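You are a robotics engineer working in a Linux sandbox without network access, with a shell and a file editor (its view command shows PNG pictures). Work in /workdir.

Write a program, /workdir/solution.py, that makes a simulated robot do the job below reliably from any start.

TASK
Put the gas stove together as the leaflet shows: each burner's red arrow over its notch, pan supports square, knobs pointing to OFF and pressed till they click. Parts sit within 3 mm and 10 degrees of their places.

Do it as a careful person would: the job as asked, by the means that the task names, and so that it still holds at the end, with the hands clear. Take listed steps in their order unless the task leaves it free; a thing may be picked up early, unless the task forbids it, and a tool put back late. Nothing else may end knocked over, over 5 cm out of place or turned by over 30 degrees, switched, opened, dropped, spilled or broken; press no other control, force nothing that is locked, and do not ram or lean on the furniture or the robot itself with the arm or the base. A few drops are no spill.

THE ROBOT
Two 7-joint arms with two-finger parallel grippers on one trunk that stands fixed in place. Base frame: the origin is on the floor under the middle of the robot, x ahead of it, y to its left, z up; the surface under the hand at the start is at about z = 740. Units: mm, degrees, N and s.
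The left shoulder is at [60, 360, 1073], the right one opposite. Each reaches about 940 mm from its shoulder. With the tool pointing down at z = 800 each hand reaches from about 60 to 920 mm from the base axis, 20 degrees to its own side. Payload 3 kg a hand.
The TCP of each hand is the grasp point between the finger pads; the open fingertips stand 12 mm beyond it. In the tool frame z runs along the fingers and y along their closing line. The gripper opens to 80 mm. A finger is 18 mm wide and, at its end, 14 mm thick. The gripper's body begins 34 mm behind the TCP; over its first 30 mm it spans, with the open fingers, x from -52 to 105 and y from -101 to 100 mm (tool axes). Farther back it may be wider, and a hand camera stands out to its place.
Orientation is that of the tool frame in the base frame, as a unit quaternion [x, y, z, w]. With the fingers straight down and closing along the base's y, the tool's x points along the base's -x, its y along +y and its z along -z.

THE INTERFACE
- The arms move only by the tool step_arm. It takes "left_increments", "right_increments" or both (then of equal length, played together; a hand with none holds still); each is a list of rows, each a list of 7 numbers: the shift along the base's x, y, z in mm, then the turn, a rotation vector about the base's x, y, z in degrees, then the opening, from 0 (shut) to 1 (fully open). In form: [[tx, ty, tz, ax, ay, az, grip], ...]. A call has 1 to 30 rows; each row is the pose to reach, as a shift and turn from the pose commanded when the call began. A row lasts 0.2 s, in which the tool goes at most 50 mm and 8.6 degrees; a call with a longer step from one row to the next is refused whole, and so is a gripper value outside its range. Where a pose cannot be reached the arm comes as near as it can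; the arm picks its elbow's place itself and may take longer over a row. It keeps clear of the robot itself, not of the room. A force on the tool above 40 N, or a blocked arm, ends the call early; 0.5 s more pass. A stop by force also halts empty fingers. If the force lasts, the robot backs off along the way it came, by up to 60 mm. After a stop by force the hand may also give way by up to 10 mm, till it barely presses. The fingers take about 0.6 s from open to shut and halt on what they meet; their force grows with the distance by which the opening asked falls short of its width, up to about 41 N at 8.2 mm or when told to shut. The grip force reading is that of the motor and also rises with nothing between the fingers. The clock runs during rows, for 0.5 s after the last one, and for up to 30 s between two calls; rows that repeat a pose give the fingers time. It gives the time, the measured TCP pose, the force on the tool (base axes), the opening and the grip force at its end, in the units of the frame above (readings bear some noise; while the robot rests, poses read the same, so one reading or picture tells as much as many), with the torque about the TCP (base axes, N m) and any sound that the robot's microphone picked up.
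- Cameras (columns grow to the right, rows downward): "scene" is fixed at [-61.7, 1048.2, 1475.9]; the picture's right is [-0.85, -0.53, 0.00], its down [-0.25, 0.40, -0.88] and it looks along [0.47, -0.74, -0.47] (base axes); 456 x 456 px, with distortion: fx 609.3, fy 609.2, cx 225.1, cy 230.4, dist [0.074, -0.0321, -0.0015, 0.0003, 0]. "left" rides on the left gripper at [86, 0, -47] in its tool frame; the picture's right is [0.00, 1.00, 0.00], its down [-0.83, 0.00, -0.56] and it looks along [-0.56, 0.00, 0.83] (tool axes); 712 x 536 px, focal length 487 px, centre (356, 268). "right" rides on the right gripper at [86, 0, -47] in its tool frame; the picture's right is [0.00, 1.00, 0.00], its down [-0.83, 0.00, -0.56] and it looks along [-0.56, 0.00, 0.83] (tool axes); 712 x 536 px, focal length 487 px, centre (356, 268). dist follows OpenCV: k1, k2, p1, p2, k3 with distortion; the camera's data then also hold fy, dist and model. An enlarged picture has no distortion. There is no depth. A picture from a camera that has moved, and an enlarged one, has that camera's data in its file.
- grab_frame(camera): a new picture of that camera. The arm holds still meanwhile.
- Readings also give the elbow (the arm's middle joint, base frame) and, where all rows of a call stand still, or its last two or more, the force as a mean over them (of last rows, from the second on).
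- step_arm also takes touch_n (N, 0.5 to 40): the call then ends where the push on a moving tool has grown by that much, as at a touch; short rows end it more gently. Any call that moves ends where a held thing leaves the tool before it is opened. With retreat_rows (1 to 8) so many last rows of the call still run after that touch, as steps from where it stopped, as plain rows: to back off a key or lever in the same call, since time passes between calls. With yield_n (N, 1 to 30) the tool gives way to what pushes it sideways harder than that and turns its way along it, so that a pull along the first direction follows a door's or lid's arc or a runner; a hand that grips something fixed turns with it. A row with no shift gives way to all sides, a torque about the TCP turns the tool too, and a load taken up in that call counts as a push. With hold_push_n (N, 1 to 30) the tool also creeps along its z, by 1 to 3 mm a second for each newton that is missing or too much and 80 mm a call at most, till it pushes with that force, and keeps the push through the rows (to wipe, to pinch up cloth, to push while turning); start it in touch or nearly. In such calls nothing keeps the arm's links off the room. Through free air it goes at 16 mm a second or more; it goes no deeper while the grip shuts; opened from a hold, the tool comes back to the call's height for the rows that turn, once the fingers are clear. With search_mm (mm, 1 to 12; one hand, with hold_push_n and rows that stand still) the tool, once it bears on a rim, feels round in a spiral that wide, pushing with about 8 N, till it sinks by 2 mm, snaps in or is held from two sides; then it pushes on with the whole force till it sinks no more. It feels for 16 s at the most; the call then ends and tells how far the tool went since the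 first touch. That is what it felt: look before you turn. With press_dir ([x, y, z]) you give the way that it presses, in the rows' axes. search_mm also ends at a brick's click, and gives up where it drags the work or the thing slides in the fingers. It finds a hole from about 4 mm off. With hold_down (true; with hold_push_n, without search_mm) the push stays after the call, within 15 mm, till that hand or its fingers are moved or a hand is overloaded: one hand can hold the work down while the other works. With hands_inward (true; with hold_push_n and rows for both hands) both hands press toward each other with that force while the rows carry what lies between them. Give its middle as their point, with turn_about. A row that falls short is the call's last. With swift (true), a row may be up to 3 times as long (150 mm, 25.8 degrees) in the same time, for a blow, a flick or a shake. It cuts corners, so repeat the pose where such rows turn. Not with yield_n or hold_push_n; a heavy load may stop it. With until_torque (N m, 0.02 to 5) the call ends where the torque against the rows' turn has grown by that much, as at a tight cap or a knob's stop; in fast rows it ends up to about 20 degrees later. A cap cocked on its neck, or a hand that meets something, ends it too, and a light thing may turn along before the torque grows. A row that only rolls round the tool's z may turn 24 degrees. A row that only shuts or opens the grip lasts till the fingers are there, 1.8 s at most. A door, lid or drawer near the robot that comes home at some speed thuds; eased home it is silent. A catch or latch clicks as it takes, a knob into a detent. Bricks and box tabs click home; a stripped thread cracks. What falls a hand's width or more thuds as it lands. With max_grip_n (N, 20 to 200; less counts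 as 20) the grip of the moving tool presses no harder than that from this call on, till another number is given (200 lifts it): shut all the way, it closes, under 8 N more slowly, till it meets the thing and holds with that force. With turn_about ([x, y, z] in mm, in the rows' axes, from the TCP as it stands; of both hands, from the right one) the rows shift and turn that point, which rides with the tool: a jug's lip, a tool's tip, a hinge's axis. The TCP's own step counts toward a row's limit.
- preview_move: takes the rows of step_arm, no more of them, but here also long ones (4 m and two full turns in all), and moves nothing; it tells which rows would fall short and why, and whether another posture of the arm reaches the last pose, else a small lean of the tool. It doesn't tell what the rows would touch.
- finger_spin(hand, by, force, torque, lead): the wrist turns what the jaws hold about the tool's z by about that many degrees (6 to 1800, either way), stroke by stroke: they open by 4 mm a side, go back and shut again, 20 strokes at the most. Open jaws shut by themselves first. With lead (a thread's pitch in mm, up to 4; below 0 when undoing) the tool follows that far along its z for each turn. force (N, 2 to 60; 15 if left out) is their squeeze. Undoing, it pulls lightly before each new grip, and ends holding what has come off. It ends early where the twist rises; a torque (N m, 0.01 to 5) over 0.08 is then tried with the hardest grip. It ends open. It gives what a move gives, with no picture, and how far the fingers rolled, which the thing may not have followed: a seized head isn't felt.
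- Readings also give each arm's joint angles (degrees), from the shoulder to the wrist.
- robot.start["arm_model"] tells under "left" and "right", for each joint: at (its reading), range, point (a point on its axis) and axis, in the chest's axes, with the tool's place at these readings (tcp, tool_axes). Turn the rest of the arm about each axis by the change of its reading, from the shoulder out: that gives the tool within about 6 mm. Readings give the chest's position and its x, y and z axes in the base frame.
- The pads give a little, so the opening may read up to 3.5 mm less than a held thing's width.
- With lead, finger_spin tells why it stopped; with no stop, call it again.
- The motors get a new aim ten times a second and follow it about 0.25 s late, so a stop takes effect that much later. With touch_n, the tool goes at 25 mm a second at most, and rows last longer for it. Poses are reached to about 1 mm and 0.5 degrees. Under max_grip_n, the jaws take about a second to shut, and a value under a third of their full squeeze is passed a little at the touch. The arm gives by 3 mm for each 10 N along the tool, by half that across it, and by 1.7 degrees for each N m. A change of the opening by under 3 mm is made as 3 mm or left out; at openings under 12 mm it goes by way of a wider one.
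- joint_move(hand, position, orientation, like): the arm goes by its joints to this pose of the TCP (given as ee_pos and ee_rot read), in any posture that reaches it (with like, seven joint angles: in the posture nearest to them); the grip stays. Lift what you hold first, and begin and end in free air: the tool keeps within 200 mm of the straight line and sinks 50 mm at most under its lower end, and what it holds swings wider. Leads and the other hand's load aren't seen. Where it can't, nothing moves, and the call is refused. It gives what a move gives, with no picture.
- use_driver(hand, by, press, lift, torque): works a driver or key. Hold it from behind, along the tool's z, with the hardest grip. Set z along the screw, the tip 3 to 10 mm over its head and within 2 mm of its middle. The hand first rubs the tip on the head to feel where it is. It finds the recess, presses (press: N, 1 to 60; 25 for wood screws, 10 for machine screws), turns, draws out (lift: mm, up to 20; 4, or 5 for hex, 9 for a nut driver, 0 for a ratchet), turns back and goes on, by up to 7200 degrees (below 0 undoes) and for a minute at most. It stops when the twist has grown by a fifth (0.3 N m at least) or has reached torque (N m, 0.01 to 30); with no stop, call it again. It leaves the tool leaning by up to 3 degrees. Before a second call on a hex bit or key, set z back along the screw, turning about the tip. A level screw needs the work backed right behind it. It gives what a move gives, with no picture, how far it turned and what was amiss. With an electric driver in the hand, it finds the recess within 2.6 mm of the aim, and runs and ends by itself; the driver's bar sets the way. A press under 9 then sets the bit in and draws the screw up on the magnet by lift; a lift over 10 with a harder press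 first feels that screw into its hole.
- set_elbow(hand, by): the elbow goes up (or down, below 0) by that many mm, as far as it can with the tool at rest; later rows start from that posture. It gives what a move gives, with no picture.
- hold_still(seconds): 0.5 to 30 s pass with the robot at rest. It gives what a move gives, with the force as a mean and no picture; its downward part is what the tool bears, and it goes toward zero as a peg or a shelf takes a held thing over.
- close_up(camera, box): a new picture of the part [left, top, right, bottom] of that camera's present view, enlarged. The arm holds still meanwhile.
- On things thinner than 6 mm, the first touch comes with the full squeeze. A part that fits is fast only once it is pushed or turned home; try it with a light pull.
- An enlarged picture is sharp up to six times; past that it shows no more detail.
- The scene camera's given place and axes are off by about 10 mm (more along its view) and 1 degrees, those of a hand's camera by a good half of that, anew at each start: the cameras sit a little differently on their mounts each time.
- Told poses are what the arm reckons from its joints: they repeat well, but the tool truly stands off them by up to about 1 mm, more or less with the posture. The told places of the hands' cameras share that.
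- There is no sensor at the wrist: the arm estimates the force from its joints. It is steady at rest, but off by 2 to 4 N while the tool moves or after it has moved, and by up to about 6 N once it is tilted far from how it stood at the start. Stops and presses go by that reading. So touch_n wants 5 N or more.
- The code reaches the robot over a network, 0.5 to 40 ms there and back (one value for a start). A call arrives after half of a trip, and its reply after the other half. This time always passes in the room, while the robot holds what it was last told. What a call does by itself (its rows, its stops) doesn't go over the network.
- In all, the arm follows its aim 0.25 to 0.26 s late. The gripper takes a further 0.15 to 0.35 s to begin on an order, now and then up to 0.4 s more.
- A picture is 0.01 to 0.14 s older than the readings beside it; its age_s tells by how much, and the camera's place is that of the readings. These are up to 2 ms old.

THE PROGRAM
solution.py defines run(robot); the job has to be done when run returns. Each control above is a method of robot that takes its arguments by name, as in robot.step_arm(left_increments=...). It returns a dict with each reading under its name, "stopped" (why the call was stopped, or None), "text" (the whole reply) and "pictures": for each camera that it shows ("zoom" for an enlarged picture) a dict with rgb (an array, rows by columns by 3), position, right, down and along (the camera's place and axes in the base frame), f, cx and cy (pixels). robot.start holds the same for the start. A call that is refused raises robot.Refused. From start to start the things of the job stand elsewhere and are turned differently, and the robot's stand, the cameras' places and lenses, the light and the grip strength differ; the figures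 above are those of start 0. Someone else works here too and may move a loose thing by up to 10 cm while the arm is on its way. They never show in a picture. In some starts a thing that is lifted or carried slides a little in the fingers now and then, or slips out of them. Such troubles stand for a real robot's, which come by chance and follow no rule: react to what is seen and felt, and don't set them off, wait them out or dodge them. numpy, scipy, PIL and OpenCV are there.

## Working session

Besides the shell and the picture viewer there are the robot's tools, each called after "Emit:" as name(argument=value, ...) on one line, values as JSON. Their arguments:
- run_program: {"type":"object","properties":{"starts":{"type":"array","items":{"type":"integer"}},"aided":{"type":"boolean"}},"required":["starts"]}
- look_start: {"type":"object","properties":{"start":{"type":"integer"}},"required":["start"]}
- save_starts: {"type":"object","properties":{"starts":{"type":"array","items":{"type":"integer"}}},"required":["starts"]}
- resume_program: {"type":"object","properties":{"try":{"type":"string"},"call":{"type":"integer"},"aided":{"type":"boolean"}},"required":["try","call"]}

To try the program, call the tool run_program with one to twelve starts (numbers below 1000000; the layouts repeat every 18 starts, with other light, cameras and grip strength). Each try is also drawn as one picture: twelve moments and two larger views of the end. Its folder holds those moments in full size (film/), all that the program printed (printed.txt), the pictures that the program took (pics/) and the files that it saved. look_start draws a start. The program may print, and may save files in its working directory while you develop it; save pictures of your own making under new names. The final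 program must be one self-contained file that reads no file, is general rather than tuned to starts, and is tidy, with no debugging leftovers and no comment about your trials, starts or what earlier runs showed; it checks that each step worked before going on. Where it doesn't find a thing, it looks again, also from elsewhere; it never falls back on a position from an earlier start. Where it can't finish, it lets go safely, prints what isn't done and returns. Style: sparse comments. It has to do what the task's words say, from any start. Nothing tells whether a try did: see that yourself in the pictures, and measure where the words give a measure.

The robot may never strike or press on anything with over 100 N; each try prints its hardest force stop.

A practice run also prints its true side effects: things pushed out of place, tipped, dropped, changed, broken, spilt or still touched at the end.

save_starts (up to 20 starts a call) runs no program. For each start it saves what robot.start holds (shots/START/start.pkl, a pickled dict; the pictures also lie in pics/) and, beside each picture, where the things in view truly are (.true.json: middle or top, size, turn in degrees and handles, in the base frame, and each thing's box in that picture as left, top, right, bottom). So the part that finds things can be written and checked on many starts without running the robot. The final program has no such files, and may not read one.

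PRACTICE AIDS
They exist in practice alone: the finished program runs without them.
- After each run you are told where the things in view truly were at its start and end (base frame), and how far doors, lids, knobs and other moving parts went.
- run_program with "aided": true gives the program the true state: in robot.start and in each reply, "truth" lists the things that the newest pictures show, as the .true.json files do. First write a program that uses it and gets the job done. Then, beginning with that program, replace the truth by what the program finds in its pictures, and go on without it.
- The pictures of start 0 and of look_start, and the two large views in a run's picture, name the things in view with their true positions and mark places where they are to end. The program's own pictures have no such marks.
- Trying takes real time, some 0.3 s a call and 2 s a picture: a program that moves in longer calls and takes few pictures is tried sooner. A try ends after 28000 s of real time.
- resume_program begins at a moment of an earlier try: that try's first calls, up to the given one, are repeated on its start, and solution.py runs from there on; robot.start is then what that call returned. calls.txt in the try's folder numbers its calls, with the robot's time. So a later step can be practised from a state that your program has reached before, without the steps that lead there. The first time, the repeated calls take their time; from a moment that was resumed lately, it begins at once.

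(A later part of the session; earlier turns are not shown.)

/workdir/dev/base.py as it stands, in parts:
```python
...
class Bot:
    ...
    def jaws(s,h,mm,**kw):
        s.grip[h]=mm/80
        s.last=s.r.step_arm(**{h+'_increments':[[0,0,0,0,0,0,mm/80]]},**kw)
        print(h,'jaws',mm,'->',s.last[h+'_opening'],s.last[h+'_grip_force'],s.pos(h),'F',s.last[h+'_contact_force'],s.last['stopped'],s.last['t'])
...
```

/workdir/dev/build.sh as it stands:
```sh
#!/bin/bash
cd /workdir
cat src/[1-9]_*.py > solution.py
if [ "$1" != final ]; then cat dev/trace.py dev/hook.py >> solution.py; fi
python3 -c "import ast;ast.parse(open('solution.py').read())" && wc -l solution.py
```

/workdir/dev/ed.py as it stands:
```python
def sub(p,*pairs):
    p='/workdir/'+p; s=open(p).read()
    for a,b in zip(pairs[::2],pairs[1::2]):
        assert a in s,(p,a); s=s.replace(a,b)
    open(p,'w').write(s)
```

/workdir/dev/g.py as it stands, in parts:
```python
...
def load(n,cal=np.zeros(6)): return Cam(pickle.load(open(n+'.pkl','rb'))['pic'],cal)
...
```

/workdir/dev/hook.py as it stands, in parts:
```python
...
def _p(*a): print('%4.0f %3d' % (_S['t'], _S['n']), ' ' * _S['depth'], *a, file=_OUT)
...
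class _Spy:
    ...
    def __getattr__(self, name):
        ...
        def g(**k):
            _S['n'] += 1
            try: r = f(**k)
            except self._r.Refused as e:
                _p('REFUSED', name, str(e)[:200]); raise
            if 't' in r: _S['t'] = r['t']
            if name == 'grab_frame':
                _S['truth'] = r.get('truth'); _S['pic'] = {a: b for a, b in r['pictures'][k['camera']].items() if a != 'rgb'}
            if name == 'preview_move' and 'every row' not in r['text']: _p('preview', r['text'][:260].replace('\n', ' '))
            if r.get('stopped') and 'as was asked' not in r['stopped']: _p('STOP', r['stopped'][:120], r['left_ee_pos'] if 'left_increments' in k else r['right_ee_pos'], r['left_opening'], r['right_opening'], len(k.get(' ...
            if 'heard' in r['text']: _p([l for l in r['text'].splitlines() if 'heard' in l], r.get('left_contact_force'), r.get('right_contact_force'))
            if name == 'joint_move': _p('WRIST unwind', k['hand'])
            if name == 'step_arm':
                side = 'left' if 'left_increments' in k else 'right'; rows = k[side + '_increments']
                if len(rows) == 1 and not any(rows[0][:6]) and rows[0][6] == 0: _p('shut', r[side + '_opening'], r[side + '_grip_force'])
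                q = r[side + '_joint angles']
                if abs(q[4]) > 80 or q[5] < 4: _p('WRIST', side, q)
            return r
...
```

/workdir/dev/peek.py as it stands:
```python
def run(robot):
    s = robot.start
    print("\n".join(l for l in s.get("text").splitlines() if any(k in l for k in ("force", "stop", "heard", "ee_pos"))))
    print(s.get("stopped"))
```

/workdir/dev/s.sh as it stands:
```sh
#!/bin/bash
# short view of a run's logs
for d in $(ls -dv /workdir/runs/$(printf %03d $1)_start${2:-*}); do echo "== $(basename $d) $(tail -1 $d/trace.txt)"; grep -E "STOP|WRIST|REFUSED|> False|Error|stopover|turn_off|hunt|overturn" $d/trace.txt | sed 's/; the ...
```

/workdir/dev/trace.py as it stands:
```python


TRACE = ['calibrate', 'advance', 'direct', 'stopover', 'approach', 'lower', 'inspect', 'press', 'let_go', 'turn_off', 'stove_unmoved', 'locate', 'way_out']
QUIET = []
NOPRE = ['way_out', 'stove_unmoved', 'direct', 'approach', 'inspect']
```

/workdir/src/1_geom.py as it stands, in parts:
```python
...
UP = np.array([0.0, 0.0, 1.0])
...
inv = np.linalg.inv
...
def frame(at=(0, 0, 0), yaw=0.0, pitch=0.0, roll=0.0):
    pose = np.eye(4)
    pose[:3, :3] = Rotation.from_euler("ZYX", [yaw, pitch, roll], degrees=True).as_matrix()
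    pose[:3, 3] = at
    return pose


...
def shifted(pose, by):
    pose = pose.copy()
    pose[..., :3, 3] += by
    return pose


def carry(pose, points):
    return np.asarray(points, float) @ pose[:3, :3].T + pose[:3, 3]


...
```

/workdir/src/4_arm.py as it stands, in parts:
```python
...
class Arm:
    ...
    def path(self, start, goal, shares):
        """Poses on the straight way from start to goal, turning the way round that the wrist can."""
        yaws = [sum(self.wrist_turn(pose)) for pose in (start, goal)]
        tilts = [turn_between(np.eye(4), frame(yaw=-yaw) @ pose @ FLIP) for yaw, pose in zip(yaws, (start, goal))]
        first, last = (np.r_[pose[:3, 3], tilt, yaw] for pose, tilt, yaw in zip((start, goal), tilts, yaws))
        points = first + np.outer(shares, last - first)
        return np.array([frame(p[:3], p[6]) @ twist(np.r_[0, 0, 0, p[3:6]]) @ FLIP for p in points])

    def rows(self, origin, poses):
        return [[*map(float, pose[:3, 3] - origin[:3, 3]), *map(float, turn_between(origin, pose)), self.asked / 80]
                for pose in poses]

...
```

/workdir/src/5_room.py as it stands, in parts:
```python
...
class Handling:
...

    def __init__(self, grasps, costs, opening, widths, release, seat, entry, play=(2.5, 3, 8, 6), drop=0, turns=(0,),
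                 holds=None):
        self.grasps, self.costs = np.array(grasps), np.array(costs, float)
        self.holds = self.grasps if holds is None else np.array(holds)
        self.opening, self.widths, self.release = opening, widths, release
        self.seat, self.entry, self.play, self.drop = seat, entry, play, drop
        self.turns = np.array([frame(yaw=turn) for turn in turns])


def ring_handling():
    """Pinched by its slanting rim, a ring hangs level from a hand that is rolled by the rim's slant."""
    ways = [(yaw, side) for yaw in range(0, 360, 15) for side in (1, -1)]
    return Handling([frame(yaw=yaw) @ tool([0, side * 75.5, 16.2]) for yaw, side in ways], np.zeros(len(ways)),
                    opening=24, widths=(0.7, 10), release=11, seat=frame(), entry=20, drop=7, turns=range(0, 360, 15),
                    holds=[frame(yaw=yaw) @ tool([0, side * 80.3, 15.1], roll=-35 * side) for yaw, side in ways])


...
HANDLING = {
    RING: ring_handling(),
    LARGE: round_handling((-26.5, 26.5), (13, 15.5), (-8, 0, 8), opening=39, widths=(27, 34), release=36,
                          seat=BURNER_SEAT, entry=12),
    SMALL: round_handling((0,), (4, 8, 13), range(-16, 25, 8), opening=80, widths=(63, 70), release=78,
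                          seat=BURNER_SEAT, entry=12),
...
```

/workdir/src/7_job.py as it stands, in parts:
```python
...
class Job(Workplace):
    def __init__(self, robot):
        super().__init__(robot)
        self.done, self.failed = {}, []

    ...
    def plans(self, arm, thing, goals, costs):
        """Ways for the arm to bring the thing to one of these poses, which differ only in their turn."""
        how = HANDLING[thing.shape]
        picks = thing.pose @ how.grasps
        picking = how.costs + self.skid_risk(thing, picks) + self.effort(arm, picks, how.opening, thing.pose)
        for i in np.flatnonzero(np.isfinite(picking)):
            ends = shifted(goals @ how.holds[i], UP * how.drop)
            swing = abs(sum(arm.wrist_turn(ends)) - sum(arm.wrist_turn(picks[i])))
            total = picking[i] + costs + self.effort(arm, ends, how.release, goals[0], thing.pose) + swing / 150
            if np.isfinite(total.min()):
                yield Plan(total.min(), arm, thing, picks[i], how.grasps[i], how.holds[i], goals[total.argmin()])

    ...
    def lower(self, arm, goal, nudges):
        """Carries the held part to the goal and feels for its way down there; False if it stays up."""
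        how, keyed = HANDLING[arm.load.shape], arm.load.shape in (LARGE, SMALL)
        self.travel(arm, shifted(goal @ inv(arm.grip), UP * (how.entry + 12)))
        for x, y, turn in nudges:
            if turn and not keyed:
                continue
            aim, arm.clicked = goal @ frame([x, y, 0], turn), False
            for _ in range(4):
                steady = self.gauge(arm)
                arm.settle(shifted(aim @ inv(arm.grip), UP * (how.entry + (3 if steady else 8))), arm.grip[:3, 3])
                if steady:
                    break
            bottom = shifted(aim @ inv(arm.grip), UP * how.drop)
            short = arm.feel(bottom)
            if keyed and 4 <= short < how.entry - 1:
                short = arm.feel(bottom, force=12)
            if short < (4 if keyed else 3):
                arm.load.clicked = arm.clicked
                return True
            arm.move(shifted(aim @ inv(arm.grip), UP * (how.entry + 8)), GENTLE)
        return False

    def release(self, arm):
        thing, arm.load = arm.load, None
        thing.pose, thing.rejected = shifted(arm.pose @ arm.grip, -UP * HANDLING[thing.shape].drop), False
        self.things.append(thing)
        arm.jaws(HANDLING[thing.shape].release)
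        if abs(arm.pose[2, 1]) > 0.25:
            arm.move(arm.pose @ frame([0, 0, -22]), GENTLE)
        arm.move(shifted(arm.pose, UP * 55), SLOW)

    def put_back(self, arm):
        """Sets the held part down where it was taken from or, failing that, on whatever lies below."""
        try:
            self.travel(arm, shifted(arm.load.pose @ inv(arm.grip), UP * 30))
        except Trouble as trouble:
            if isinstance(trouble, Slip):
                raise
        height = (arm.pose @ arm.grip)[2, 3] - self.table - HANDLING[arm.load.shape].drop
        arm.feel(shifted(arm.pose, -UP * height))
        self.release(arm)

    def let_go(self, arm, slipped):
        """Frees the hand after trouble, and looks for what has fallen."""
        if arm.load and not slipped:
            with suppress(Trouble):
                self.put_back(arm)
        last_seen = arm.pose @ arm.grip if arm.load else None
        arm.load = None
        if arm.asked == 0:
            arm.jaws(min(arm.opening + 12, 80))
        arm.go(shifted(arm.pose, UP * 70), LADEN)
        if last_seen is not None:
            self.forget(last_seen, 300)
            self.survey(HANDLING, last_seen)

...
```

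```bash
cd /workdir && grep -n -B22 -A12 "limit at 73" runs/044_start12/trace.txt | cut -c1-200; sed -n 100,116p runs/044_start12/calls.txt; cp dev/peek.py solution.py; cat >> solution.py <<'EOF'
    print(s["left_ee_rot"], s["left_opening"])
    r = robot.grab_frame(camera="left")
    print([t for t in r.get("truth", []) if "ring" in t["name"]])
    robot.close_up(camera="scene", box=[150, 150, 330, 330])
EOF
```

```text
13-  73  71  fit drip ring (V71) [566.8 -630.4 739.0 y0.0 l0.0] 0.62  err [-0.2  0.6 -1. ] y0 tl0
14-  73  71  fit small burner (V71) [474.3 -413.1 739.0 y140.1 l0.0] 0.79 c0.34 err [ 0.3  0.9 -1. ] y0 tl0
15-  73  71  fit knob (V71) [500.6 -120.5 739.3 y-11.8 l0.0] 0.56 c1.25 err [-0.4  1.5 -0.7] y1 tl0
16-  73  71  fit knob (V71) [514.9 -211.0 739.1 y35.7 l0.0] 0.59 c1.24 err [-0.1  1.  -0.8] y1 tl0
17-  79  75  fit pan support (V75) [789.5 -594.9 738.1 y-14.0 l0.1] 0.80 c0.63 err [ 1.5  2.1 -1.4] y0 tl0
18-  93  84  fit drip ring (V84) [489.2 191.8 740.2 y0.0 l0.0] 0.68  err [0.2 0.8 0.2] y0 tl0
19-  93  84  fit large burner (V84) [488.5 -20.1 740.2 y-150.6 l0.0] 0.88 c0.34 err [ 0.5 -0.1  0.2] y0 tl0
20-  98  88  fit pan support (V88) [712.2 220.5 739.8 y-38.2 l0.1] 0.81 c0.65 err [1.2 0.5 0.3] y-0 tl0
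21-  98  88  advance drip ring 1
22-  98  89   direct -> plan(10.2 left drip ring[489.2 191.8 740.2 y0.0 l0.0] pick<542.6 245.2 756.5 y-45 p-0 r0> end<723.3 8.4 823.5 y0 p0 r-35>)
23- 104  93    fit drip ring (V93) [488.8 191.3 740.5 y0.0 l0.1] 0.74  err [-0.2  0.3  0.5] y0 tl0
24- 108  96    fit drip ring (V93 V96) [488.7 191.2 740.5 y0.0 l0.1] 0.73  err [-0.3  0.2  0.5] y0 tl0
25- 108  96    agree 0.76
26- 108  96   approach -> True
27- 114 100   feel short -0.5 lat [-0.3 -0.3] F [-0.7, 0.0, -0.1]  q [8, 29, 4, 136, -8, 16, -26]
28- 115 101   shut 5.9 31.5
29- 115 101   way_out -> [-0.  0.  0.]
30- 118 102   lower left [723.3 -71.9 808.4 y45.0 l0.0] ..
31- 123 106    fit drip ring (V106) [729.1 -69.3 846.3 y49.0 l2.4] 0.69  err [ 0.1 -0.1  0.3] y0 tl2
32- 126 109    fit drip ring (V109) [723.9 -71.8 835.6 y45.2 l0.2] 0.73  err [-0.1  0.2  0.6] y0 tl0
33- 129 111    feel short 0.2 lat [0.8 0. ] F [-0.3, 1.5, -0.4]  q [8, 53, 20, 83, 25, 40, -3]
34- 129 111   lower -> True
35: 130 112   STOP stopped in row 1 (left hand): the force on the tool passed its limit at 73 N (the readings are from after the stop); the [723.6, 5.9, 828.9] 11.6 80.0 1
36- 133 114  advance drip ring 1
37- 139 122    fit drip ring (V118 V122) [723.1 -73.0 808.9 y44.7 l0.1] 0.66  err [0.1 0.  0.9] y0 tl0
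38- 139 122   inspect -> True
39- 141 123  shut 0.0 24.0
40- 151 126  SABOTAGE shove 1 1 [-26.5, 8.7, 10.6]
41- 154 128  advance drip ring -1
42- 163 131   direct -> plan(10.4 right drip ring[566.8 -630.4 739.0 y0.0 l0.0] pick<547.2 -703.3 755.3 y-15 p-0 r-0> end<702.2 -404.6 822.6 y-15 p0 r35>)
43- 168 135    fit drip ring (V135) [567.1 -629.7 739.5 y0.0 l0.1] 0.75  err [ 0.1  1.3 -0.5] y0 tl0
44- 172 138    fit drip ring (V135 V138) [567.0 -629.8 739.8 y0.0 l0.1] 0.77  err [ 0.   1.2 -0.2] y0 tl0
45- 172 138    agree 0.87
46- 172 138   approach -> True
47- 176 140   feel short 0.3 lat [-0.5 -0.4] F [-1.3, -0.9, -0.1]  q [-24, 39, -11, 114, 15, 28, -30]
100 114.1 s step_arm
101 115.2 s step_arm
102 117.9 s step_arm
103 120.9 s step_arm
104 122.0 s step_arm
105 123.0 s hold_still
106 123.0 s grab_frame
107 124.6 s step_arm
108 125.6 s hold_still
109 125.6 s grab_frame
110 126.8 s step_arm
111 129.1 s step_arm
112 130.2 s step_arm
113 131.7 s step_arm
114 133.4 s step_arm
115 133.4 s preview_move
116 135.7 s step_arm
```

Emit:
resume_program(try="044_start12", call=111, aided=true)

```text
start 12: the program ran to its end; ended at 129 s after 2 calls; force stops 0; side effects: stove tray0 is still touched; picture: runs/045_start12/film.png
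truly, at the start (base frame, mm): burner drip ring middle [489.0, 191.0, 746.0], turned 97.0 degrees; large brass burner middle [488.0, -20.0, 754.0], turned -61.0 degrees; pan support middle [711.0, 220.0, 765.0], turned 52.0 degrees; burner drip ring middle [567.0, -631.0, 746.0], turned -119.0 degrees; small brass burner middle [474.0, -414.0, 754.0], turned -130.0 degrees; pan support middle [788.0, -597.0, 765.0], turned -104.0 degrees; gas knob middle [501.0, -122.0, 752.0], turned -103.0 degrees; gas knob middle [515.0, -212.0, 752.0], turned -55.0 degrees; gas stove middle [702.0, -200.0, 784.0], turned -90.0 degrees
truly, at the end (base frame, mm): burner drip ring middle [723.0, -72.0, 821.0], turned 142.0 degrees; large brass burner middle [488.0, -20.0, 754.0], turned -61.0 degrees; pan support middle [711.0, 220.0, 765.0], turned 52.0 degrees; burner drip ring middle [567.0, -631.0, 746.0], turned -119.0 degrees; small brass burner middle [474.0, -414.0, 754.0], turned -130.0 degrees; pan support middle [788.0, -597.0, 765.0], turned -104.0 degrees; gas knob middle [501.0, -122.0, 752.0], turned -103.0 degrees; gas knob middle [515.0, -212.0, 752.0], turned -55.0 degrees; gas stove middle [702.0, -200.0, 784.0], turned -90.0 degrees; stove leaflet middle [1007.0, -114.0, 873.0], turned -93.0 degrees
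left_ee_pos: [723.4, 5.8, 828.1]
left_contact_force: [-0.3, 1.5, -0.4]
left_grip_force: 30.8
right_ee_pos: [460.1, -590.3, 1072.4]
right_contact_force: [-1.8, -1.9, 0.0]
right_grip_force: 0.1
None
[0.033, 0.959, -0.28, -0.014] 1.6
[{'name': 'burner drip ring', 'centre': [723.0, -72.0, 821.0], 'size': [160.0, 160.0, 12.0], 'yaw': 142.0, 'tilt': 0, 'foot_top_z': [815.0, 828.0]}, {'name': 'burner drip ring', 'centre': [567.0, -631.0, 746.0], 'size': [160.0, 160.0, 12.0], 'yaw': -119.0, 'tilt': 0, 'foot_top_z': [740.0, 752.0]}]
```

```bash
cd /workdir && grep "passed its limit\|blocked" runs/0*/trace.txt | grep -v "runs/044" | sed 's/(the readings are from after the stop)//' | cut -c1-210; python3 - <<'EOF'
import sys; sys.path.insert(0,'dev')
from ed import sub
sub('src/5_room.py',
'''    def __init__(self, grasps, costs, opening, widths, release, seat, entry, play=(2.5, 3, 8, 6), drop=0, turns=(0,),
                 holds=None):
''','''    def __init__(self, grasps, costs, opening, widths, release, seat, entry, play=(2.5, 3, 8, 6), turns=(0,),
                 holds=None):
''',
'''        self.seat, self.entry, self.play, self.drop = seat, entry, play, drop
        self.turns = np.array([frame(yaw=turn) for turn in turns])
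''','''        self.seat, self.entry, self.play = seat, entry, play
        self.turns = np.array([frame(yaw=turn) for turn in turns])
        self.tips = np.array(list(product((-9, 9), (-release / 2 - 14, release / 2 + 14), (12,))))

    def drop(self, hold):
        """How far above its place a part so held is let go, so that the opening fingertips strike nothing."""
        return max(3 - carry(hold, self.tips)[:, 2].min(), 0)
''',
'release=11, seat=frame(), entry=20, drop=7, turns', 'release=10, seat=frame(), entry=20, turns')
sub('src/7_job.py',
'ends = shifted(goals @ how.holds[i], UP * how.drop)', 'ends = shifted(goals @ how.holds[i], UP * how.drop(how.holds[i]))',
'bottom = shifted(aim @ inv(arm.grip), UP * how.drop)', 'bottom = shifted(aim @ inv(arm.grip), UP * how.drop(inv(arm.grip)))',
'''        thing, arm.load = arm.load, None
        thing.pose, thing.rejected = shifted(arm.pose @ arm.grip, -UP * HANDLING[thing.shape].drop), False
        self.things.append(thing)
        arm.jaws(HANDLING[thing.shape].release)
''','''        thing, how, arm.load = arm.load, HANDLING[arm.load.shape], None
        thing.pose, thing.rejected = shifted(arm.pose @ arm.grip, -UP * how.drop(inv(arm.grip))), False
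        self.things.append(thing)
        arm.jaws(how.release)
''',
'HANDLING[arm.load.shape].drop\n', 'HANDLING[arm.load.shape].drop(inv(arm.grip))\n',
'arm.jaws(min(arm.opening + 12, 80))', 'arm.jaws(min(arm.opening + 9, 80))')
sub('dev/hook.py',
'''                q = r[side + '_joint angles']''',
'''                elif len(rows) == 1 and not any(rows[0][:6]) and r[side + '_ee_pos'][2] < 870: _p('open', r[side + '_opening'], r[side + '_ee_pos'], r[side + '_contact_force'])
                q = r[side + '_joint angles']''')
EOF
grep -n "drop" src/*.py | cut -c1-170; dev/build.sh
```

```text
runs/024_start20/trace.txt:E the left arm stopped in row 3 (left hand): the force on the tool passed its limit at 40 N ; the commanded pose is now the measured one large 21 0 SLIP h1 along -1 across 1 z 754.0 t
runs/024_start24/trace.txt:E the left arm stopped in row 3 (left hand): the force on the tool passed its limit at 40 N ; the commanded pose is now the measured one large 21 0 SLIP h2 along 1 across -2 z 754.0 t
src/5_room.py:53:    def drop(self, hold):
src/7_job.py:44:            ends = shifted(goals @ how.holds[i], UP * how.drop(how.holds[i]))
src/7_job.py:153:            bottom = shifted(aim @ inv(arm.grip), UP * how.drop(inv(arm.grip)))
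src/7_job.py:165:        thing.pose, thing.rejected = shifted(arm.pose @ arm.grip, -UP * how.drop(inv(arm.grip))), False
src/7_job.py:179:        height = (arm.pose @ arm.grip)[2, 3] - self.table - HANDLING[arm.load.shape].drop(inv(arm.grip))
1466 solution.py
```

Emit:
run_program(starts=[2000,2001,2002,2003,2004,2005,2006,2007,2008,2009,2010,2011])

```text
start 2000: the program ran to its end; ended at 516 s after 417 calls; force stops 0; side effects: none; picture: runs/046_start2000/film.png
truly, at the start (base frame, mm): burner drip ring middle [506.0, 205.0, 746.0], turned -89.0 degrees; large brass burner middle [449.0, -61.0, 754.0], turned -162.0 degrees; pan support middle [773.0, 219.0, 765.0], turned -21.0 degrees; burner drip ring middle [628.0, -639.0, 746.0], turned -87.0 degrees; small brass burner middle [479.0, -381.0, 754.0], turned -126.0 degrees; pan support middle [921.0, -599.0, 765.0], turned -91.0 degrees; gas knob middle [460.0, -257.0, 752.0], turned -104.0 degrees; gas knob middle [636.0, -510.0, 752.0], turned -36.0 degrees; gas stove middle [702.0, -200.0, 784.0], turned -90.0 degrees
truly, at the end (base frame, mm): burner drip ring middle [724.0, -73.0, 814.0], turned -103.0 degrees; large brass burner middle [723.0, -73.0, 830.0], turned -90.0 degrees; pan support middle [723.0, -73.0, 836.0], turned 0.0 degrees; burner drip ring middle [723.0, -328.0, 814.0], turned -86.0 degrees; small brass burner middle [723.0, -328.0, 830.0], turned -90.0 degrees; pan support middle [723.0, -329.0, 836.0], turned 0.0 degrees; gas knob middle [595.0, -167.0, 822.0], turned -90.0 degrees; gas knob middle [595.0, -233.0, 822.0], turned -91.0 degrees; gas stove middle [702.0, -200.0, 784.0], turned -90.0 degrees

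start 2001: the program ran to its end; ended at 537 s after 427 calls; force stops 0; side effects: none; picture: runs/046_start2001/film.png
truly, at the start (base frame, mm): burner drip ring middle [572.0, 285.0, 746.0], turned 123.0 degrees; large brass burner middle [497.0, 61.0, 754.0], turned -161.0 degrees; pan support middle [864.0, 332.0, 765.0], turned 76.0 degrees; burner drip ring middle [590.0, -600.0, 746.0], turned 89.0 degrees; small brass burner middle [467.0, -257.0, 754.0], turned 167.0 degrees; pan support middle [845.0, -483.0, 765.0], turned -133.0 degrees; gas knob middle [550.0, -133.0, 752.0], turned 173.0 degrees; gas knob middle [559.0, -225.0, 752.0], turned -8.0 degrees; gas stove middle [752.0, -100.0, 784.0], turned -90.0 degrees
truly, at the end (base frame, mm): burner drip ring middle [773.0, 27.0, 814.0], turned 122.0 degrees; large brass burner middle [774.0, 28.0, 830.0], turned -90.0 degrees; pan support middle [773.0, 28.0, 836.0], turned 90.0 degrees; burner drip ring middle [773.0, -227.0, 814.0], turned 90.0 degrees; small brass burner middle [774.0, -229.0, 830.0], turned -90.0 degrees; pan support middle [773.0, -228.0, 836.0], turned -90.0 degrees; gas knob middle [645.0, -67.0, 822.0], turned -90.0 degrees; gas knob middle [645.0, -133.0, 822.0], turned -90.0 degrees; gas stove middle [752.0, -100.0, 784.0], turned -90.0 degrees

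start 2002: the program ran to its end; ended at 588 s after 463 calls; force stops 0; side effects: none; picture: runs/046_start2002/film.png
truly, at the start (base frame, mm): burner drip ring middle [586.0, 212.0, 746.0], turned 167.0 degrees; large brass burner middle [470.0, -25.0, 754.0], turned -125.0 degrees; pan support middle [795.0, 161.0, 765.0], turned 13.0 degrees; burner drip ring middle [501.0, -648.0, 746.0], turned -14.0 degrees; small brass burner middle [497.0, -411.0, 754.0], turned -9.0 degrees; pan support middle [726.0, -666.0, 765.0], turned 90.0 degrees; gas knob middle [468.0, -148.0, 752.0], turned 42.0 degrees; gas knob middle [499.0, -331.0, 752.0], turned -133.0 degrees; gas stove middle [702.0, -200.0, 784.0], turned -90.0 degrees
truly, at the end (base frame, mm): burner drip ring middle [723.0, -73.0, 814.0], turned 167.0 degrees; large brass burner middle [724.0, -72.0, 830.0], turned -90.0 degrees; pan support middle [724.0, -72.0, 836.0], turned 0.0 degrees; burner drip ring middle [722.0, -329.0, 814.0], turned -14.0 degrees; small brass burner middle [723.0, -328.0, 830.0], turned -90.0 degrees; pan support middle [722.0, -328.0, 836.0], turned 90.0 degrees; gas knob middle [595.0, -167.0, 822.0], turned -88.0 degrees; gas knob middle [595.0, -233.0, 822.0], turned -89.0 degrees; gas stove middle [702.0, -200.0, 784.0], turned -90.0 degrees
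large burner: it slipped from the right hand

start 2003: the program ran to its end; ended at 523 s after 416 calls; force stops 0; side effects: none; picture: runs/046_start2003/film.png
truly, at the start (base frame, mm): burner drip ring middle [498.0, 258.0, 746.0], turned -71.0 degrees; large brass burner middle [427.0, 50.0, 754.0], turned -52.0 degrees; pan support middle [735.0, 217.0, 765.0], turned -113.0 degrees; burner drip ring middle [495.0, -585.0, 746.0], turned -93.0 degrees; small brass burner middle [443.0, -368.0, 754.0], turned -173.0 degrees; pan support middle [726.0, -578.0, 765.0], turned 148.0 degrees; gas knob middle [427.0, -162.0, 752.0], turned 121.0 degrees; gas knob middle [454.0, -278.0, 752.0], turned 55.0 degrees; gas stove middle [652.0, -150.0, 784.0], turned -90.0 degrees; stove leaflet middle [920.0, -243.0, 873.0], turned -91.0 degrees
truly, at the end (base frame, mm): burner drip ring middle [672.0, -23.0, 814.0], turned -57.0 degrees; large brass burner middle [673.0, -22.0, 830.0], turned -90.0 degrees; pan support middle [673.0, -21.0, 836.0], turned -90.0 degrees; burner drip ring middle [672.0, -277.0, 814.0], turned -93.0 degrees; small brass burner middle [674.0, -278.0, 830.0], turned -90.0 degrees; pan support middle [673.0, -278.0, 836.0], turned -180.0 degrees; gas knob middle [545.0, -117.0, 822.0], turned -91.0 degrees; gas knob middle [545.0, -183.0, 822.0], turned -89.0 degrees; gas stove middle [652.0, -150.0, 784.0], turned -90.0 degrees; stove leaflet middle [920.0, -243.0, 873.0], turned -91.0 degrees

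start 2004: the program ran to its end; ended at 557 s after 444 calls; force stops 0; side effects: none; picture: runs/046_start2004/film.png
truly, at the start (base frame, mm): burner drip ring middle [511.0, 311.0, 746.0], turned -78.0 degrees; large brass burner middle [485.0, 108.0, 754.0], turned -57.0 degrees; pan support middle [746.0, 304.0, 765.0], turned -120.0 degrees; burner drip ring middle [532.0, -543.0, 746.0], turned -36.0 degrees; small brass burner middle [477.0, -305.0, 754.0], turned 111.0 degrees; pan support middle [754.0, -551.0, 765.0], turned -3.0 degrees; gas knob middle [476.0, -8.0, 752.0], turned 142.0 degrees; gas knob middle [476.0, -115.0, 752.0], turned 105.0 degrees; gas stove middle [702.0, -100.0, 784.0], turned -90.0 degrees; stove leaflet middle [963.0, -104.0, 873.0], turned -89.0 degrees
truly, at the end (base frame, mm): burner drip ring middle [722.0, 27.0, 814.0], turned -77.0 degrees; large brass burner middle [723.0, 27.0, 830.0], turned -91.0 degrees; pan support middle [723.0, 27.0, 836.0], turned -90.0 degrees; burner drip ring middle [723.0, -229.0, 814.0], turned -38.0 degrees; small brass burner middle [724.0, -227.0, 830.0], turned -90.0 degrees; pan support middle [723.0, -228.0, 836.0], turned 0.0 degrees; gas knob middle [595.0, -133.0, 822.0], turned -90.0 degrees; gas knob middle [595.0, -67.0, 822.0], turned -90.0 degrees; gas stove middle [702.0, -100.0, 784.0], turned -90.0 degrees; stove leaflet middle [963.0, -104.0, 873.0], turned -89.0 degrees

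start 2005: the program ran to its end; ended at 538 s after 422 calls; force stops 0; side effects: none; picture: runs/046_start2005/film.png
truly, at the start (base frame, mm): burner drip ring middle [492.0, 236.0, 746.0], turned 93.0 degrees; large brass burner middle [472.0, 39.0, 754.0], turned -141.0 degrees; pan support middle [725.0, 233.0, 765.0], turned -33.0 degrees; burner drip ring middle [522.0, -645.0, 746.0], turned -90.0 degrees; small brass burner middle [486.0, -440.0, 754.0], turned -36.0 degrees; pan support middle [855.0, -658.0, 765.0], turned -69.0 degrees; gas knob middle [469.0, -184.0, 752.0], turned 177.0 degrees; gas knob middle [497.0, -115.0, 752.0], turned 179.0 degrees; gas stove middle [702.0, -200.0, 784.0], turned -90.0 degrees
truly, at the end (base frame, mm): burner drip ring middle [723.0, -73.0, 814.0], turned 63.0 degrees; large brass burner middle [724.0, -72.0, 830.0], turned -90.0 degrees; pan support middle [723.0, -73.0, 836.0], turned 0.0 degrees; burner drip ring middle [724.0, -327.0, 814.0], turned -90.0 degrees; small brass burner middle [723.0, -329.0, 830.0], turned -89.0 degrees; pan support middle [724.0, -328.0, 836.0], turned 0.0 degrees; gas knob middle [595.0, -167.0, 822.0], turned -93.0 degrees; gas knob middle [595.0, -233.0, 822.0], turned -91.0 degrees; gas stove middle [702.0, -200.0, 784.0], turned -90.0 degrees

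start 2006: the program ran to its end; ended at 582 s after 467 calls; force stops 0; side effects: none; picture: runs/046_start2006/film.png
truly, at the start (base frame, mm): burner drip ring middle [522.0, 249.0, 746.0], turned -175.0 degrees; large brass burner middle [429.0, 11.0, 754.0], turned -79.0 degrees; pan support middle [860.0, 219.0, 765.0], turned -17.0 degrees; burner drip ring middle [443.0, -523.0, 746.0], turned -90.0 degrees; small brass burner middle [455.0, -274.0, 754.0], turned -173.0 degrees; pan support middle [664.0, -612.0, 765.0], turned 82.0 degrees; gas knob middle [373.0, -165.0, 752.0], turned 126.0 degrees; gas knob middle [441.0, -155.0, 752.0], turned 73.0 degrees; gas stove middle [652.0, -150.0, 784.0], turned -90.0 degrees
truly, at the end (base frame, mm): burner drip ring middle [673.0, -23.0, 814.0], turned -175.0 degrees; large brass burner middle [673.0, -23.0, 830.0], turned -91.0 degrees; pan support middle [673.0, -22.0, 836.0], turned 0.0 degrees; burner drip ring middle [673.0, -279.0, 814.0], turned -91.0 degrees; small brass burner middle [673.0, -278.0, 830.0], turned -89.0 degrees; pan support middle [674.0, -279.0, 836.0], turned 90.0 degrees; gas knob middle [545.0, -117.0, 822.0], turned -90.0 degrees; gas knob middle [545.0, -183.0, 822.0], turned -91.0 degrees; gas stove middle [652.0, -150.0, 784.0], turned -90.0 degrees
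small burner: it slipped from the right hand
small burner: it slipped from the right hand

start 2007: the program ran to its end; ended at 511 s after 406 calls; force stops 0; side effects: none; picture: runs/046_start2007/film.png
truly, at the start (base frame, mm): burner drip ring middle [566.0, 303.0, 746.0], turned -79.0 degrees; large brass burner middle [514.0, 91.0, 754.0], turned 52.0 degrees; pan support middle [784.0, 274.0, 765.0], turned 59.0 degrees; burner drip ring middle [673.0, -520.0, 746.0], turned -64.0 degrees; small brass burner middle [513.0, -300.0, 754.0], turned 171.0 degrees; pan support middle [912.0, -546.0, 765.0], turned 24.0 degrees; gas knob middle [557.0, -158.0, 752.0], turned 27.0 degrees; gas knob middle [522.0, -54.0, 752.0], turned 66.0 degrees; gas stove middle [752.0, -100.0, 784.0], turned -90.0 degrees
truly, at the end (base frame, mm): burner drip ring middle [773.0, 28.0, 814.0], turned -80.0 degrees; large brass burner middle [774.0, 27.0, 830.0], turned -90.0 degrees; pan support middle [773.0, 27.0, 836.0], turned 90.0 degrees; burner drip ring middle [772.0, -227.0, 814.0], turned -63.0 degrees; small brass burner middle [774.0, -228.0, 830.0], turned -90.0 degrees; pan support middle [773.0, -229.0, 836.0], turned 90.0 degrees; gas knob middle [645.0, -133.0, 822.0], turned -88.0 degrees; gas knob middle [645.0, -67.0, 822.0], turned -89.0 degrees; gas stove middle [752.0, -100.0, 784.0], turned -90.0 degrees

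start 2008: the program ran to its end; ended at 576 s after 440 calls; force stops 0; side effects: none; picture: runs/046_start2008/film.png
truly, at the start (base frame, mm): burner drip ring middle [495.0, 322.0, 746.0], turned -134.0 degrees; large brass burner middle [392.0, 49.0, 754.0], turned 47.0 degrees; pan support middle [727.0, 225.0, 765.0], turned -14.0 degrees; burner drip ring middle [465.0, -542.0, 746.0], turned -103.0 degrees; small brass burner middle [429.0, -360.0, 754.0], turned -143.0 degrees; pan support middle [687.0, -531.0, 765.0], turned -79.0 degrees; gas knob middle [418.0, -46.0, 752.0], turned -87.0 degrees; gas knob middle [459.0, -268.0, 752.0], turned -126.0 degrees; gas stove middle [652.0, -150.0, 784.0], turned -90.0 degrees
truly, at the end (base frame, mm): burner drip ring middle [672.0, -21.0, 814.0], turned -164.0 degrees; large brass burner middle [673.0, -23.0, 830.0], turned -90.0 degrees; pan support middle [673.0, -21.0, 836.0], turned 0.0 degrees; burner drip ring middle [672.0, -277.0, 814.0], turned -103.0 degrees; small brass burner middle [673.0, -278.0, 830.0], turned -90.0 degrees; pan support middle [673.0, -279.0, 836.0], turned -90.0 degrees; gas knob middle [545.0, -117.0, 822.0], turned -91.0 degrees; gas knob middle [545.0, -183.0, 822.0], turned -90.0 degrees; gas stove middle [652.0, -150.0, 784.0], turned -90.0 degrees

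start 2009: the program ran to its end; ended at 519 s after 415 calls; force stops 0; side effects: none; picture: runs/046_start2009/film.png
truly, at the start (base frame, mm): burner drip ring middle [535.0, 251.0, 746.0], turned -63.0 degrees; large brass burner middle [385.0, 57.0, 754.0], turned -114.0 degrees; pan support middle [790.0, 291.0, 765.0], turned -117.0 degrees; burner drip ring middle [506.0, -635.0, 746.0], turned 70.0 degrees; small brass burner middle [456.0, -337.0, 754.0], turned -1.0 degrees; pan support middle [732.0, -550.0, 765.0], turned 26.0 degrees; gas knob middle [411.0, -97.0, 752.0], turned -141.0 degrees; gas knob middle [430.0, -191.0, 752.0], turned -147.0 degrees; gas stove middle [652.0, -150.0, 784.0], turned -90.0 degrees
truly, at the end (base frame, mm): burner drip ring middle [674.0, -23.0, 814.0], turned -62.0 degrees; large brass burner middle [673.0, -22.0, 830.0], turned -90.0 degrees; pan support middle [673.0, -23.0, 836.0], turned -90.0 degrees; burner drip ring middle [673.0, -279.0, 814.0], turned 70.0 degrees; small brass burner middle [673.0, -279.0, 830.0], turned -90.0 degrees; pan support middle [672.0, -279.0, 836.0], turned 0.0 degrees; gas knob middle [545.0, -117.0, 822.0], turned -91.0 degrees; gas knob middle [545.0, -183.0, 822.0], turned -90.0 degrees; gas stove middle [652.0, -150.0, 784.0], turned -90.0 degrees

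start 2010: the program ran to its end; ended at 503 s after 410 calls; force stops 0; side effects: none; picture: runs/046_start2010/film.png
truly, at the start (base frame, mm): burner drip ring middle [489.0, 191.0, 746.0], turned 97.0 degrees; large brass burner middle [488.0, -20.0, 754.0], turned -61.0 degrees; pan support middle [711.0, 220.0, 765.0], turned 52.0 degrees; burner drip ring middle [567.0, -631.0, 746.0], turned -119.0 degrees; small brass burner middle [475.0, -414.0, 754.0], turned -130.0 degrees; pan support middle [788.0, -596.0, 765.0], turned -104.0 degrees; gas knob middle [501.0, -122.0, 752.0], turned -103.0 degrees; gas knob middle [515.0, -212.0, 752.0], turned -55.0 degrees; gas stove middle [702.0, -200.0, 784.0], turned -90.0 degrees
truly, at the end (base frame, mm): burner drip ring middle [723.0, -71.0, 814.0], turned 143.0 degrees; large brass burner middle [724.0, -72.0, 830.0], turned -90.0 degrees; pan support middle [723.0, -71.0, 836.0], turned 90.0 degrees; burner drip ring middle [722.0, -328.0, 814.0], turned -119.0 degrees; small brass burner middle [723.0, -328.0, 830.0], turned -90.0 degrees; pan support middle [722.0, -329.0, 836.0], turned -90.0 degrees; gas knob middle [595.0, -167.0, 822.0], turned -90.0 degrees; gas knob middle [595.0, -233.0, 822.0], turned -89.0 degrees; gas stove middle [702.0, -200.0, 784.0], turned -90.0 degrees

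start 2011: the program ran to its end; ended at 524 s after 424 calls; force stops 0; side effects: none; picture: runs/046_start2011/film.png
truly, at the start (base frame, mm): burner drip ring middle [601.0, 237.0, 746.0], turned -64.0 degrees; large brass burner middle [473.0, 44.0, 754.0], turned 106.0 degrees; pan support middle [822.0, 224.0, 765.0], turned -9.0 degrees; burner drip ring middle [616.0, -557.0, 746.0], turned 38.0 degrees; small brass burner middle [472.0, -356.0, 754.0], turned 92.0 degrees; pan support middle [910.0, -546.0, 765.0], turned -145.0 degrees; gas knob middle [503.0, -97.0, 752.0], turned -56.0 degrees; gas knob middle [463.0, -164.0, 752.0], turned 22.0 degrees; gas stove middle [702.0, -150.0, 784.0], turned -90.0 degrees
truly, at the end (base frame, mm): burner drip ring middle [723.0, -22.0, 814.0], turned -65.0 degrees; large brass burner middle [723.0, -22.0, 830.0], turned -90.0 degrees; pan support middle [723.0, -22.0, 836.0], turned 0.0 degrees; burner drip ring middle [723.0, -278.0, 814.0], turned 38.0 degrees; small brass burner middle [723.0, -279.0, 830.0], turned -90.0 degrees; pan support middle [723.0, -280.0, 836.0], turned -90.0 degrees; gas knob middle [595.0, -183.0, 822.0], turned -89.0 degrees; gas knob middle [595.0, -117.0, 822.0], turned -88.0 degrees; gas stove middle [702.0, -150.0, 784.0], turned -90.0 degrees
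```

```bash
cd /workdir && python3 - <<'EOF'
import glob,re,ast,numpy as np,collections
R=collections.defaultdict(list)
for f in glob.glob('runs/046*/trace.txt'):
    for l in open(f):
        m=re.search(r' open ([\d.]+) (\[.*?\]) (\[.*?\])',l)
        if m:
            o=float(m[1]); k=min((10,36,78,22,42),key=lambda v:abs(v-o))
            R[k].append([o,ast.literal_eval(m[2])[2],*ast.literal_eval(m[3])])
np.set_printoptions(precision=1,suppress=True)
for k,v in R.items():
    v=np.array(v); print(k,len(v),'min',v.min(0),'max',v.max(0))
EOF
dev/s.sh 46 | cut -c1-140
```

```text
10 25 min [  9.  809.4  -4.   -2.   -3. ] max [ 10.6 832.6   1.5   2.8   5.1]
36 12 min [ 35.6 839.1  -2.2  -0.1  -1.5] max [ 36.3 842.6   2.    1.6   3.4]
78 13 min [ 66.6 804.3  -1.6  -1.9  -2.2] max [ 78.5 835.2   1.3   3.3   2.4]
22 25 min [ 22.1 803.   -3.1  -1.7  -1.3] max [ 27.6 860.    2.1   2.6   2.9]
42 24 min [ 41.5 828.   -2.3  -0.9  -1.4] max [ 42.5 835.3   2.6   2.4   5.5]
== 046_start2000  516 417  END real 495s
== 046_start2001  537 427  END real 527s
 117 100   approach -> False
== 046_start2002  588 463  END real 548s
 212 173   approach -> False
 232 185   STOP row 6 (right hand): SLIP [468.5, -52.5, 809.4] 10.6 0.0 6
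== 046_start2003  523 416  END real 498s
== 046_start2004  557 444  END real 558s
 117 100   approach -> False
== 046_start2005  538 422  END real 513s
== 046_start2006  582 467  END real 551s
 244 199    WRIST right [18.1, 17.1, -8.5, 156.9, -17.9, -1.7, 30.6]
 246 202   WRIST right [18.9, 18.8, -9.2, 156.5, -17.8, -3.0, 30.9]
 249 203   WRIST right [20.1, 23.0, -10.1, 155.4, -17.4, -6.1, 31.1]
 250 204   WRIST right [20.4, 23.1, -10.4, 155.5, -17.4, -6.7, 31.1]
 252 205   STOP row 6 (right hand): SLIP [455.2, -273.4, 802.9] 36.0 18.3 6
 252 205   WRIST right [15.3, 12.8, -5.7, 158.3, -16.4, 1.0, 28.9]
 253 206    WRIST right [15.2, 12.8, -5.5, 158.3, -16.3, 1.0, 28.8]
 266 218    WRIST right [30.1, 6.1, -26.2, 159.6, -50.9, -1.6, 56.0]
 270 221    WRIST right [37.3, 24.6, -33.4, 151.3, -52.9, -13.6, 62.1]
 272 224   WRIST right [38.0, 25.8, -32.3, 152.9, -43.0, -15.7, 53.9]
 274 225   WRIST right [38.0, 30.1, -31.6, 151.4, -41.3, -17.9, 54.2]
 276 226   WRIST right [37.3, 30.0, -31.1, 151.4, -41.6, -17.8, 54.3]
 277 227   WRIST right [40.1, 29.6, -33.2, 153.8, -40.0, -19.4, 53.4]
 279 228   STOP row 6 (right hand): SLIP [467.5, -269.9, 804.3] 36.0 57.6 6
== 046_start2007  511 406  END real 512s
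== 046_start2008  576 440  END real 540s
 128 102   approach -> False
 326 237    WRIST unwind right
== 046_start2009  519 415  END real 502s
 241 193    WRIST right [22.9, 3.4, -8.1, 160.2, 78.4, 1.8, -82.5]
 245 196    WRIST right [23.6, 19.8, -8.6, 146.0, 109.7, 4.0, -112.9]
 247 199   WRIST right [24.5, 21.1, -10.0, 145.1, 113.4, 5.2, -116.7]
 250 200   WRIST right [26.9, 25.2, -12.8, 142.8, 120.0, 7.4, -122.4]
 251 201   WRIST right [26.2, 25.1, -11.9, 142.9, 118.3, 6.9, -120.7]
 253 202   WRIST right [22.1, 15.6, -6.5, 149.1, 101.1, 2.5, -103.8]
 254 203    WRIST right [24.1, 3.0, -10.5, 159.7, 60.9, 2.8, -66.3]
 359 281    WRIST unwind right
== 046_start2010  503 410  END real 483s
== 046_start2011  524 424  END real 521s
 260 206   WRIST right [-1.9, 19.3, -4.5, 151.3, -48.2, 3.6, -100.4]
 262 207   WRIST right [0.9, 23.5, -8.0, 149.0, -54.6, 1.2, -94.0]
 264 208   WRIST right [1.1, 23.5, -8.2, 149.0, -54.7, 1.2, -93.9]
```

View /workdir/runs/046_start2006/film.png

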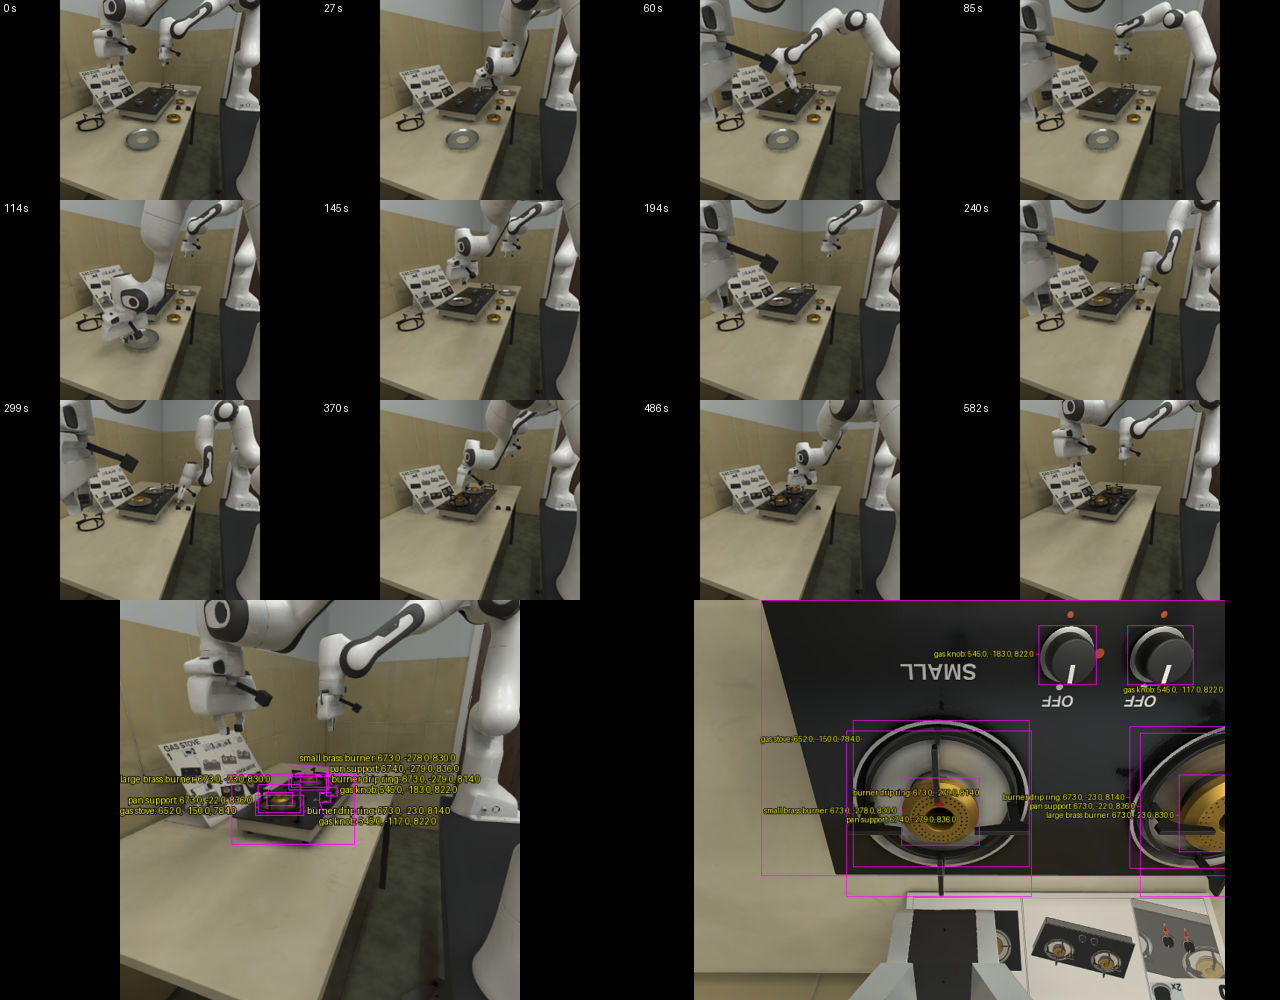

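```bash
cd /workdir && dev/build.sh final && awk 'length>120' solution.py | wc -l && md5sum solution.py && (python3 -m pyflakes solution.py 2>&1 | head) ; grep -n -i -E "open\(|pickle|truth|trace|start [0-9]|todo|debug|print\(" solution.py; diff old/final_702dc912.py solution.py
```

```text
1353 solution.py
0
7f5c11d415b74234ee8576eba586ebfd  solution.py
python3.13: No module named pyflakes
1325:                print(f"{step[0].name}: {trouble}")
1347:        print(reason)
1353:            print(f"not done: the {job.arms[side].side} {shape.name}")
710c710
<     def __init__(self, grasps, costs, opening, widths, release, seat, entry, play=(2.5, 3, 8, 6), drop=0, turns=(0,),
---
>     def __init__(self, grasps, costs, opening, widths, release, seat, entry, play=(2.5, 3, 8, 6), turns=(0,),
715c715
<         self.seat, self.entry, self.play, self.drop = seat, entry, play, drop
---
>         self.seat, self.entry, self.play = seat, entry, play
716a717,721
>         self.tips = np.array(list(product((-9, 9), (-release / 2 - 14, release / 2 + 14), (12,))))
> 
>     def drop(self, hold):
>         """How far above its place a part so held is let go, so that the opening fingertips strike nothing."""
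>         return max(3 - carry(hold, self.tips)[:, 2].min(), 0)
723c728
<                     opening=24, widths=(0.7, 10), release=11, seat=frame(), entry=20, drop=7, turns=range(0, 360, 15),
---
>                     opening=24, widths=(0.7, 10), release=10, seat=frame(), entry=20, turns=range(0, 360, 15),
858a864,870
>     def place_stove(self, pose):
>         """Notes where the stove stands; what lies on it has moved along."""
>         for thing in self.things:
>             if self.over_stove(thing.pose):
>                 thing.pose = pose @ inv(self.stove) @ thing.pose
>         self.stove = pose
> 
865c877
<                     self.stove = found[0]
---
>                     self.place_stove(found[0])
885c897
<         if arm.stove is None:
---
>         if len(sightings) < 4:
887c899
<         self.stove = arm.stove
---
>         self.place_stove(arm.stove)
889a902,904
>             socket = arm.sockets[side]
>             if any(thing.shape is not RING and apart(thing.pose, socket) < 60 for thing in self.things):
>                 continue
891d905
<                 socket = arm.sockets[side]
895a910,924
>     def locate(self):
>         self.find_stove(self.arms[-1])
>         for arm in self.arms.values():
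>             self.calibrate(arm)
> 
>     def stove_unmoved(self):
>         for side, pitch in product((-1, 1), (25, 5)):
>             with suppress(Trouble):
>                 stove = self.arms[side].stove
>                 view = self.look_at(self.arms[side], stove[:3, 3], 200, pitch=pitch)
>                 seen = view.on_level(dot_blobs(view)[0], stove[2, 3])
>                 if (norm(carry(stove, DOTS)[:, None] - seen, axis=-1) < 1.2).any(1).sum() >= 4:
>                     return True
>         return False
> 
898a928,933
>     def way_out(self, thing):
>         """The shift that brings a thing beside the stove out from under the edge of the glass."""
>         x, y, _ = carry(inv(self.stove), thing.pose[:3, 3])
>         away = [x - np.clip(x, GLASS_FRONT, GLASS_BACK), y - np.clip(y, -GLASS_HALF_WIDTH, GLASS_HALF_WIDTH), 0]
>         return self.stove[:3, :3] @ unit(away) * max(thing.shape.radius + 7 - norm(away), 0)
> 
1025c1060
<             ends = shifted(goals @ how.holds[i], UP * how.drop)
---
>             ends = shifted(goals @ how.holds[i], UP * how.drop(how.holds[i]))
1101a1137,1143
>     def lift(self, plan):
>         arm, thing, out = plan.arm, plan.thing, self.way_out(plan.thing)
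>         if norm(out) > 1:
>             arm.move(shifted(arm.pose, out + UP * 2), GENTLE)
>             thing.pose = shifted(thing.pose, out)
>         arm.move(shifted(thing.pose @ plan.hold, UP * (90 if thing.shape is RING else 45)), LIFT)
> 
1127c1169
<             bottom = shifted(aim @ inv(arm.grip), UP * how.drop)
---
>             bottom = shifted(aim @ inv(arm.grip), UP * how.drop(inv(arm.grip)))
1138,1139c1180,1181
<         thing, arm.load = arm.load, None
<         thing.pose, thing.rejected = shifted(arm.pose @ arm.grip, -UP * HANDLING[thing.shape].drop), False
---
>         thing, how, arm.load = arm.load, HANDLING[arm.load.shape], None
>         thing.pose, thing.rejected = shifted(arm.pose @ arm.grip, -UP * how.drop(inv(arm.grip))), False
1141c1183
<         arm.jaws(HANDLING[thing.shape].release)
---
>         arm.jaws(how.release)
1153c1195
<         height = (arm.pose @ arm.grip)[2, 3] - self.table - HANDLING[arm.load.shape].drop
---
>         height = (arm.pose @ arm.grip)[2, 3] - self.table - HANDLING[arm.load.shape].drop(inv(arm.grip))
1165c1207
<             arm.jaws(min(arm.opening + 12, 80))
---
>             arm.jaws(min(arm.opening + 9, 80))
1193c1235
<                 plan.arm.move(shifted(plan.thing.pose @ plan.hold, UP * (90 if shape is RING else 45)), LIFT)
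---
>                 self.lift(plan)
1269a1312
>             raise Trouble("it is not seen to sit in its place")
1282a1326,1327
>                 if not self.stove_unmoved():
>                     self.locate()
1288,1290c1333
<         self.find_stove(self.arms[-1])
<         self.calibrate(self.arms[1])
<         self.calibrate(self.arms[-1])
---
>         self.locate()
```

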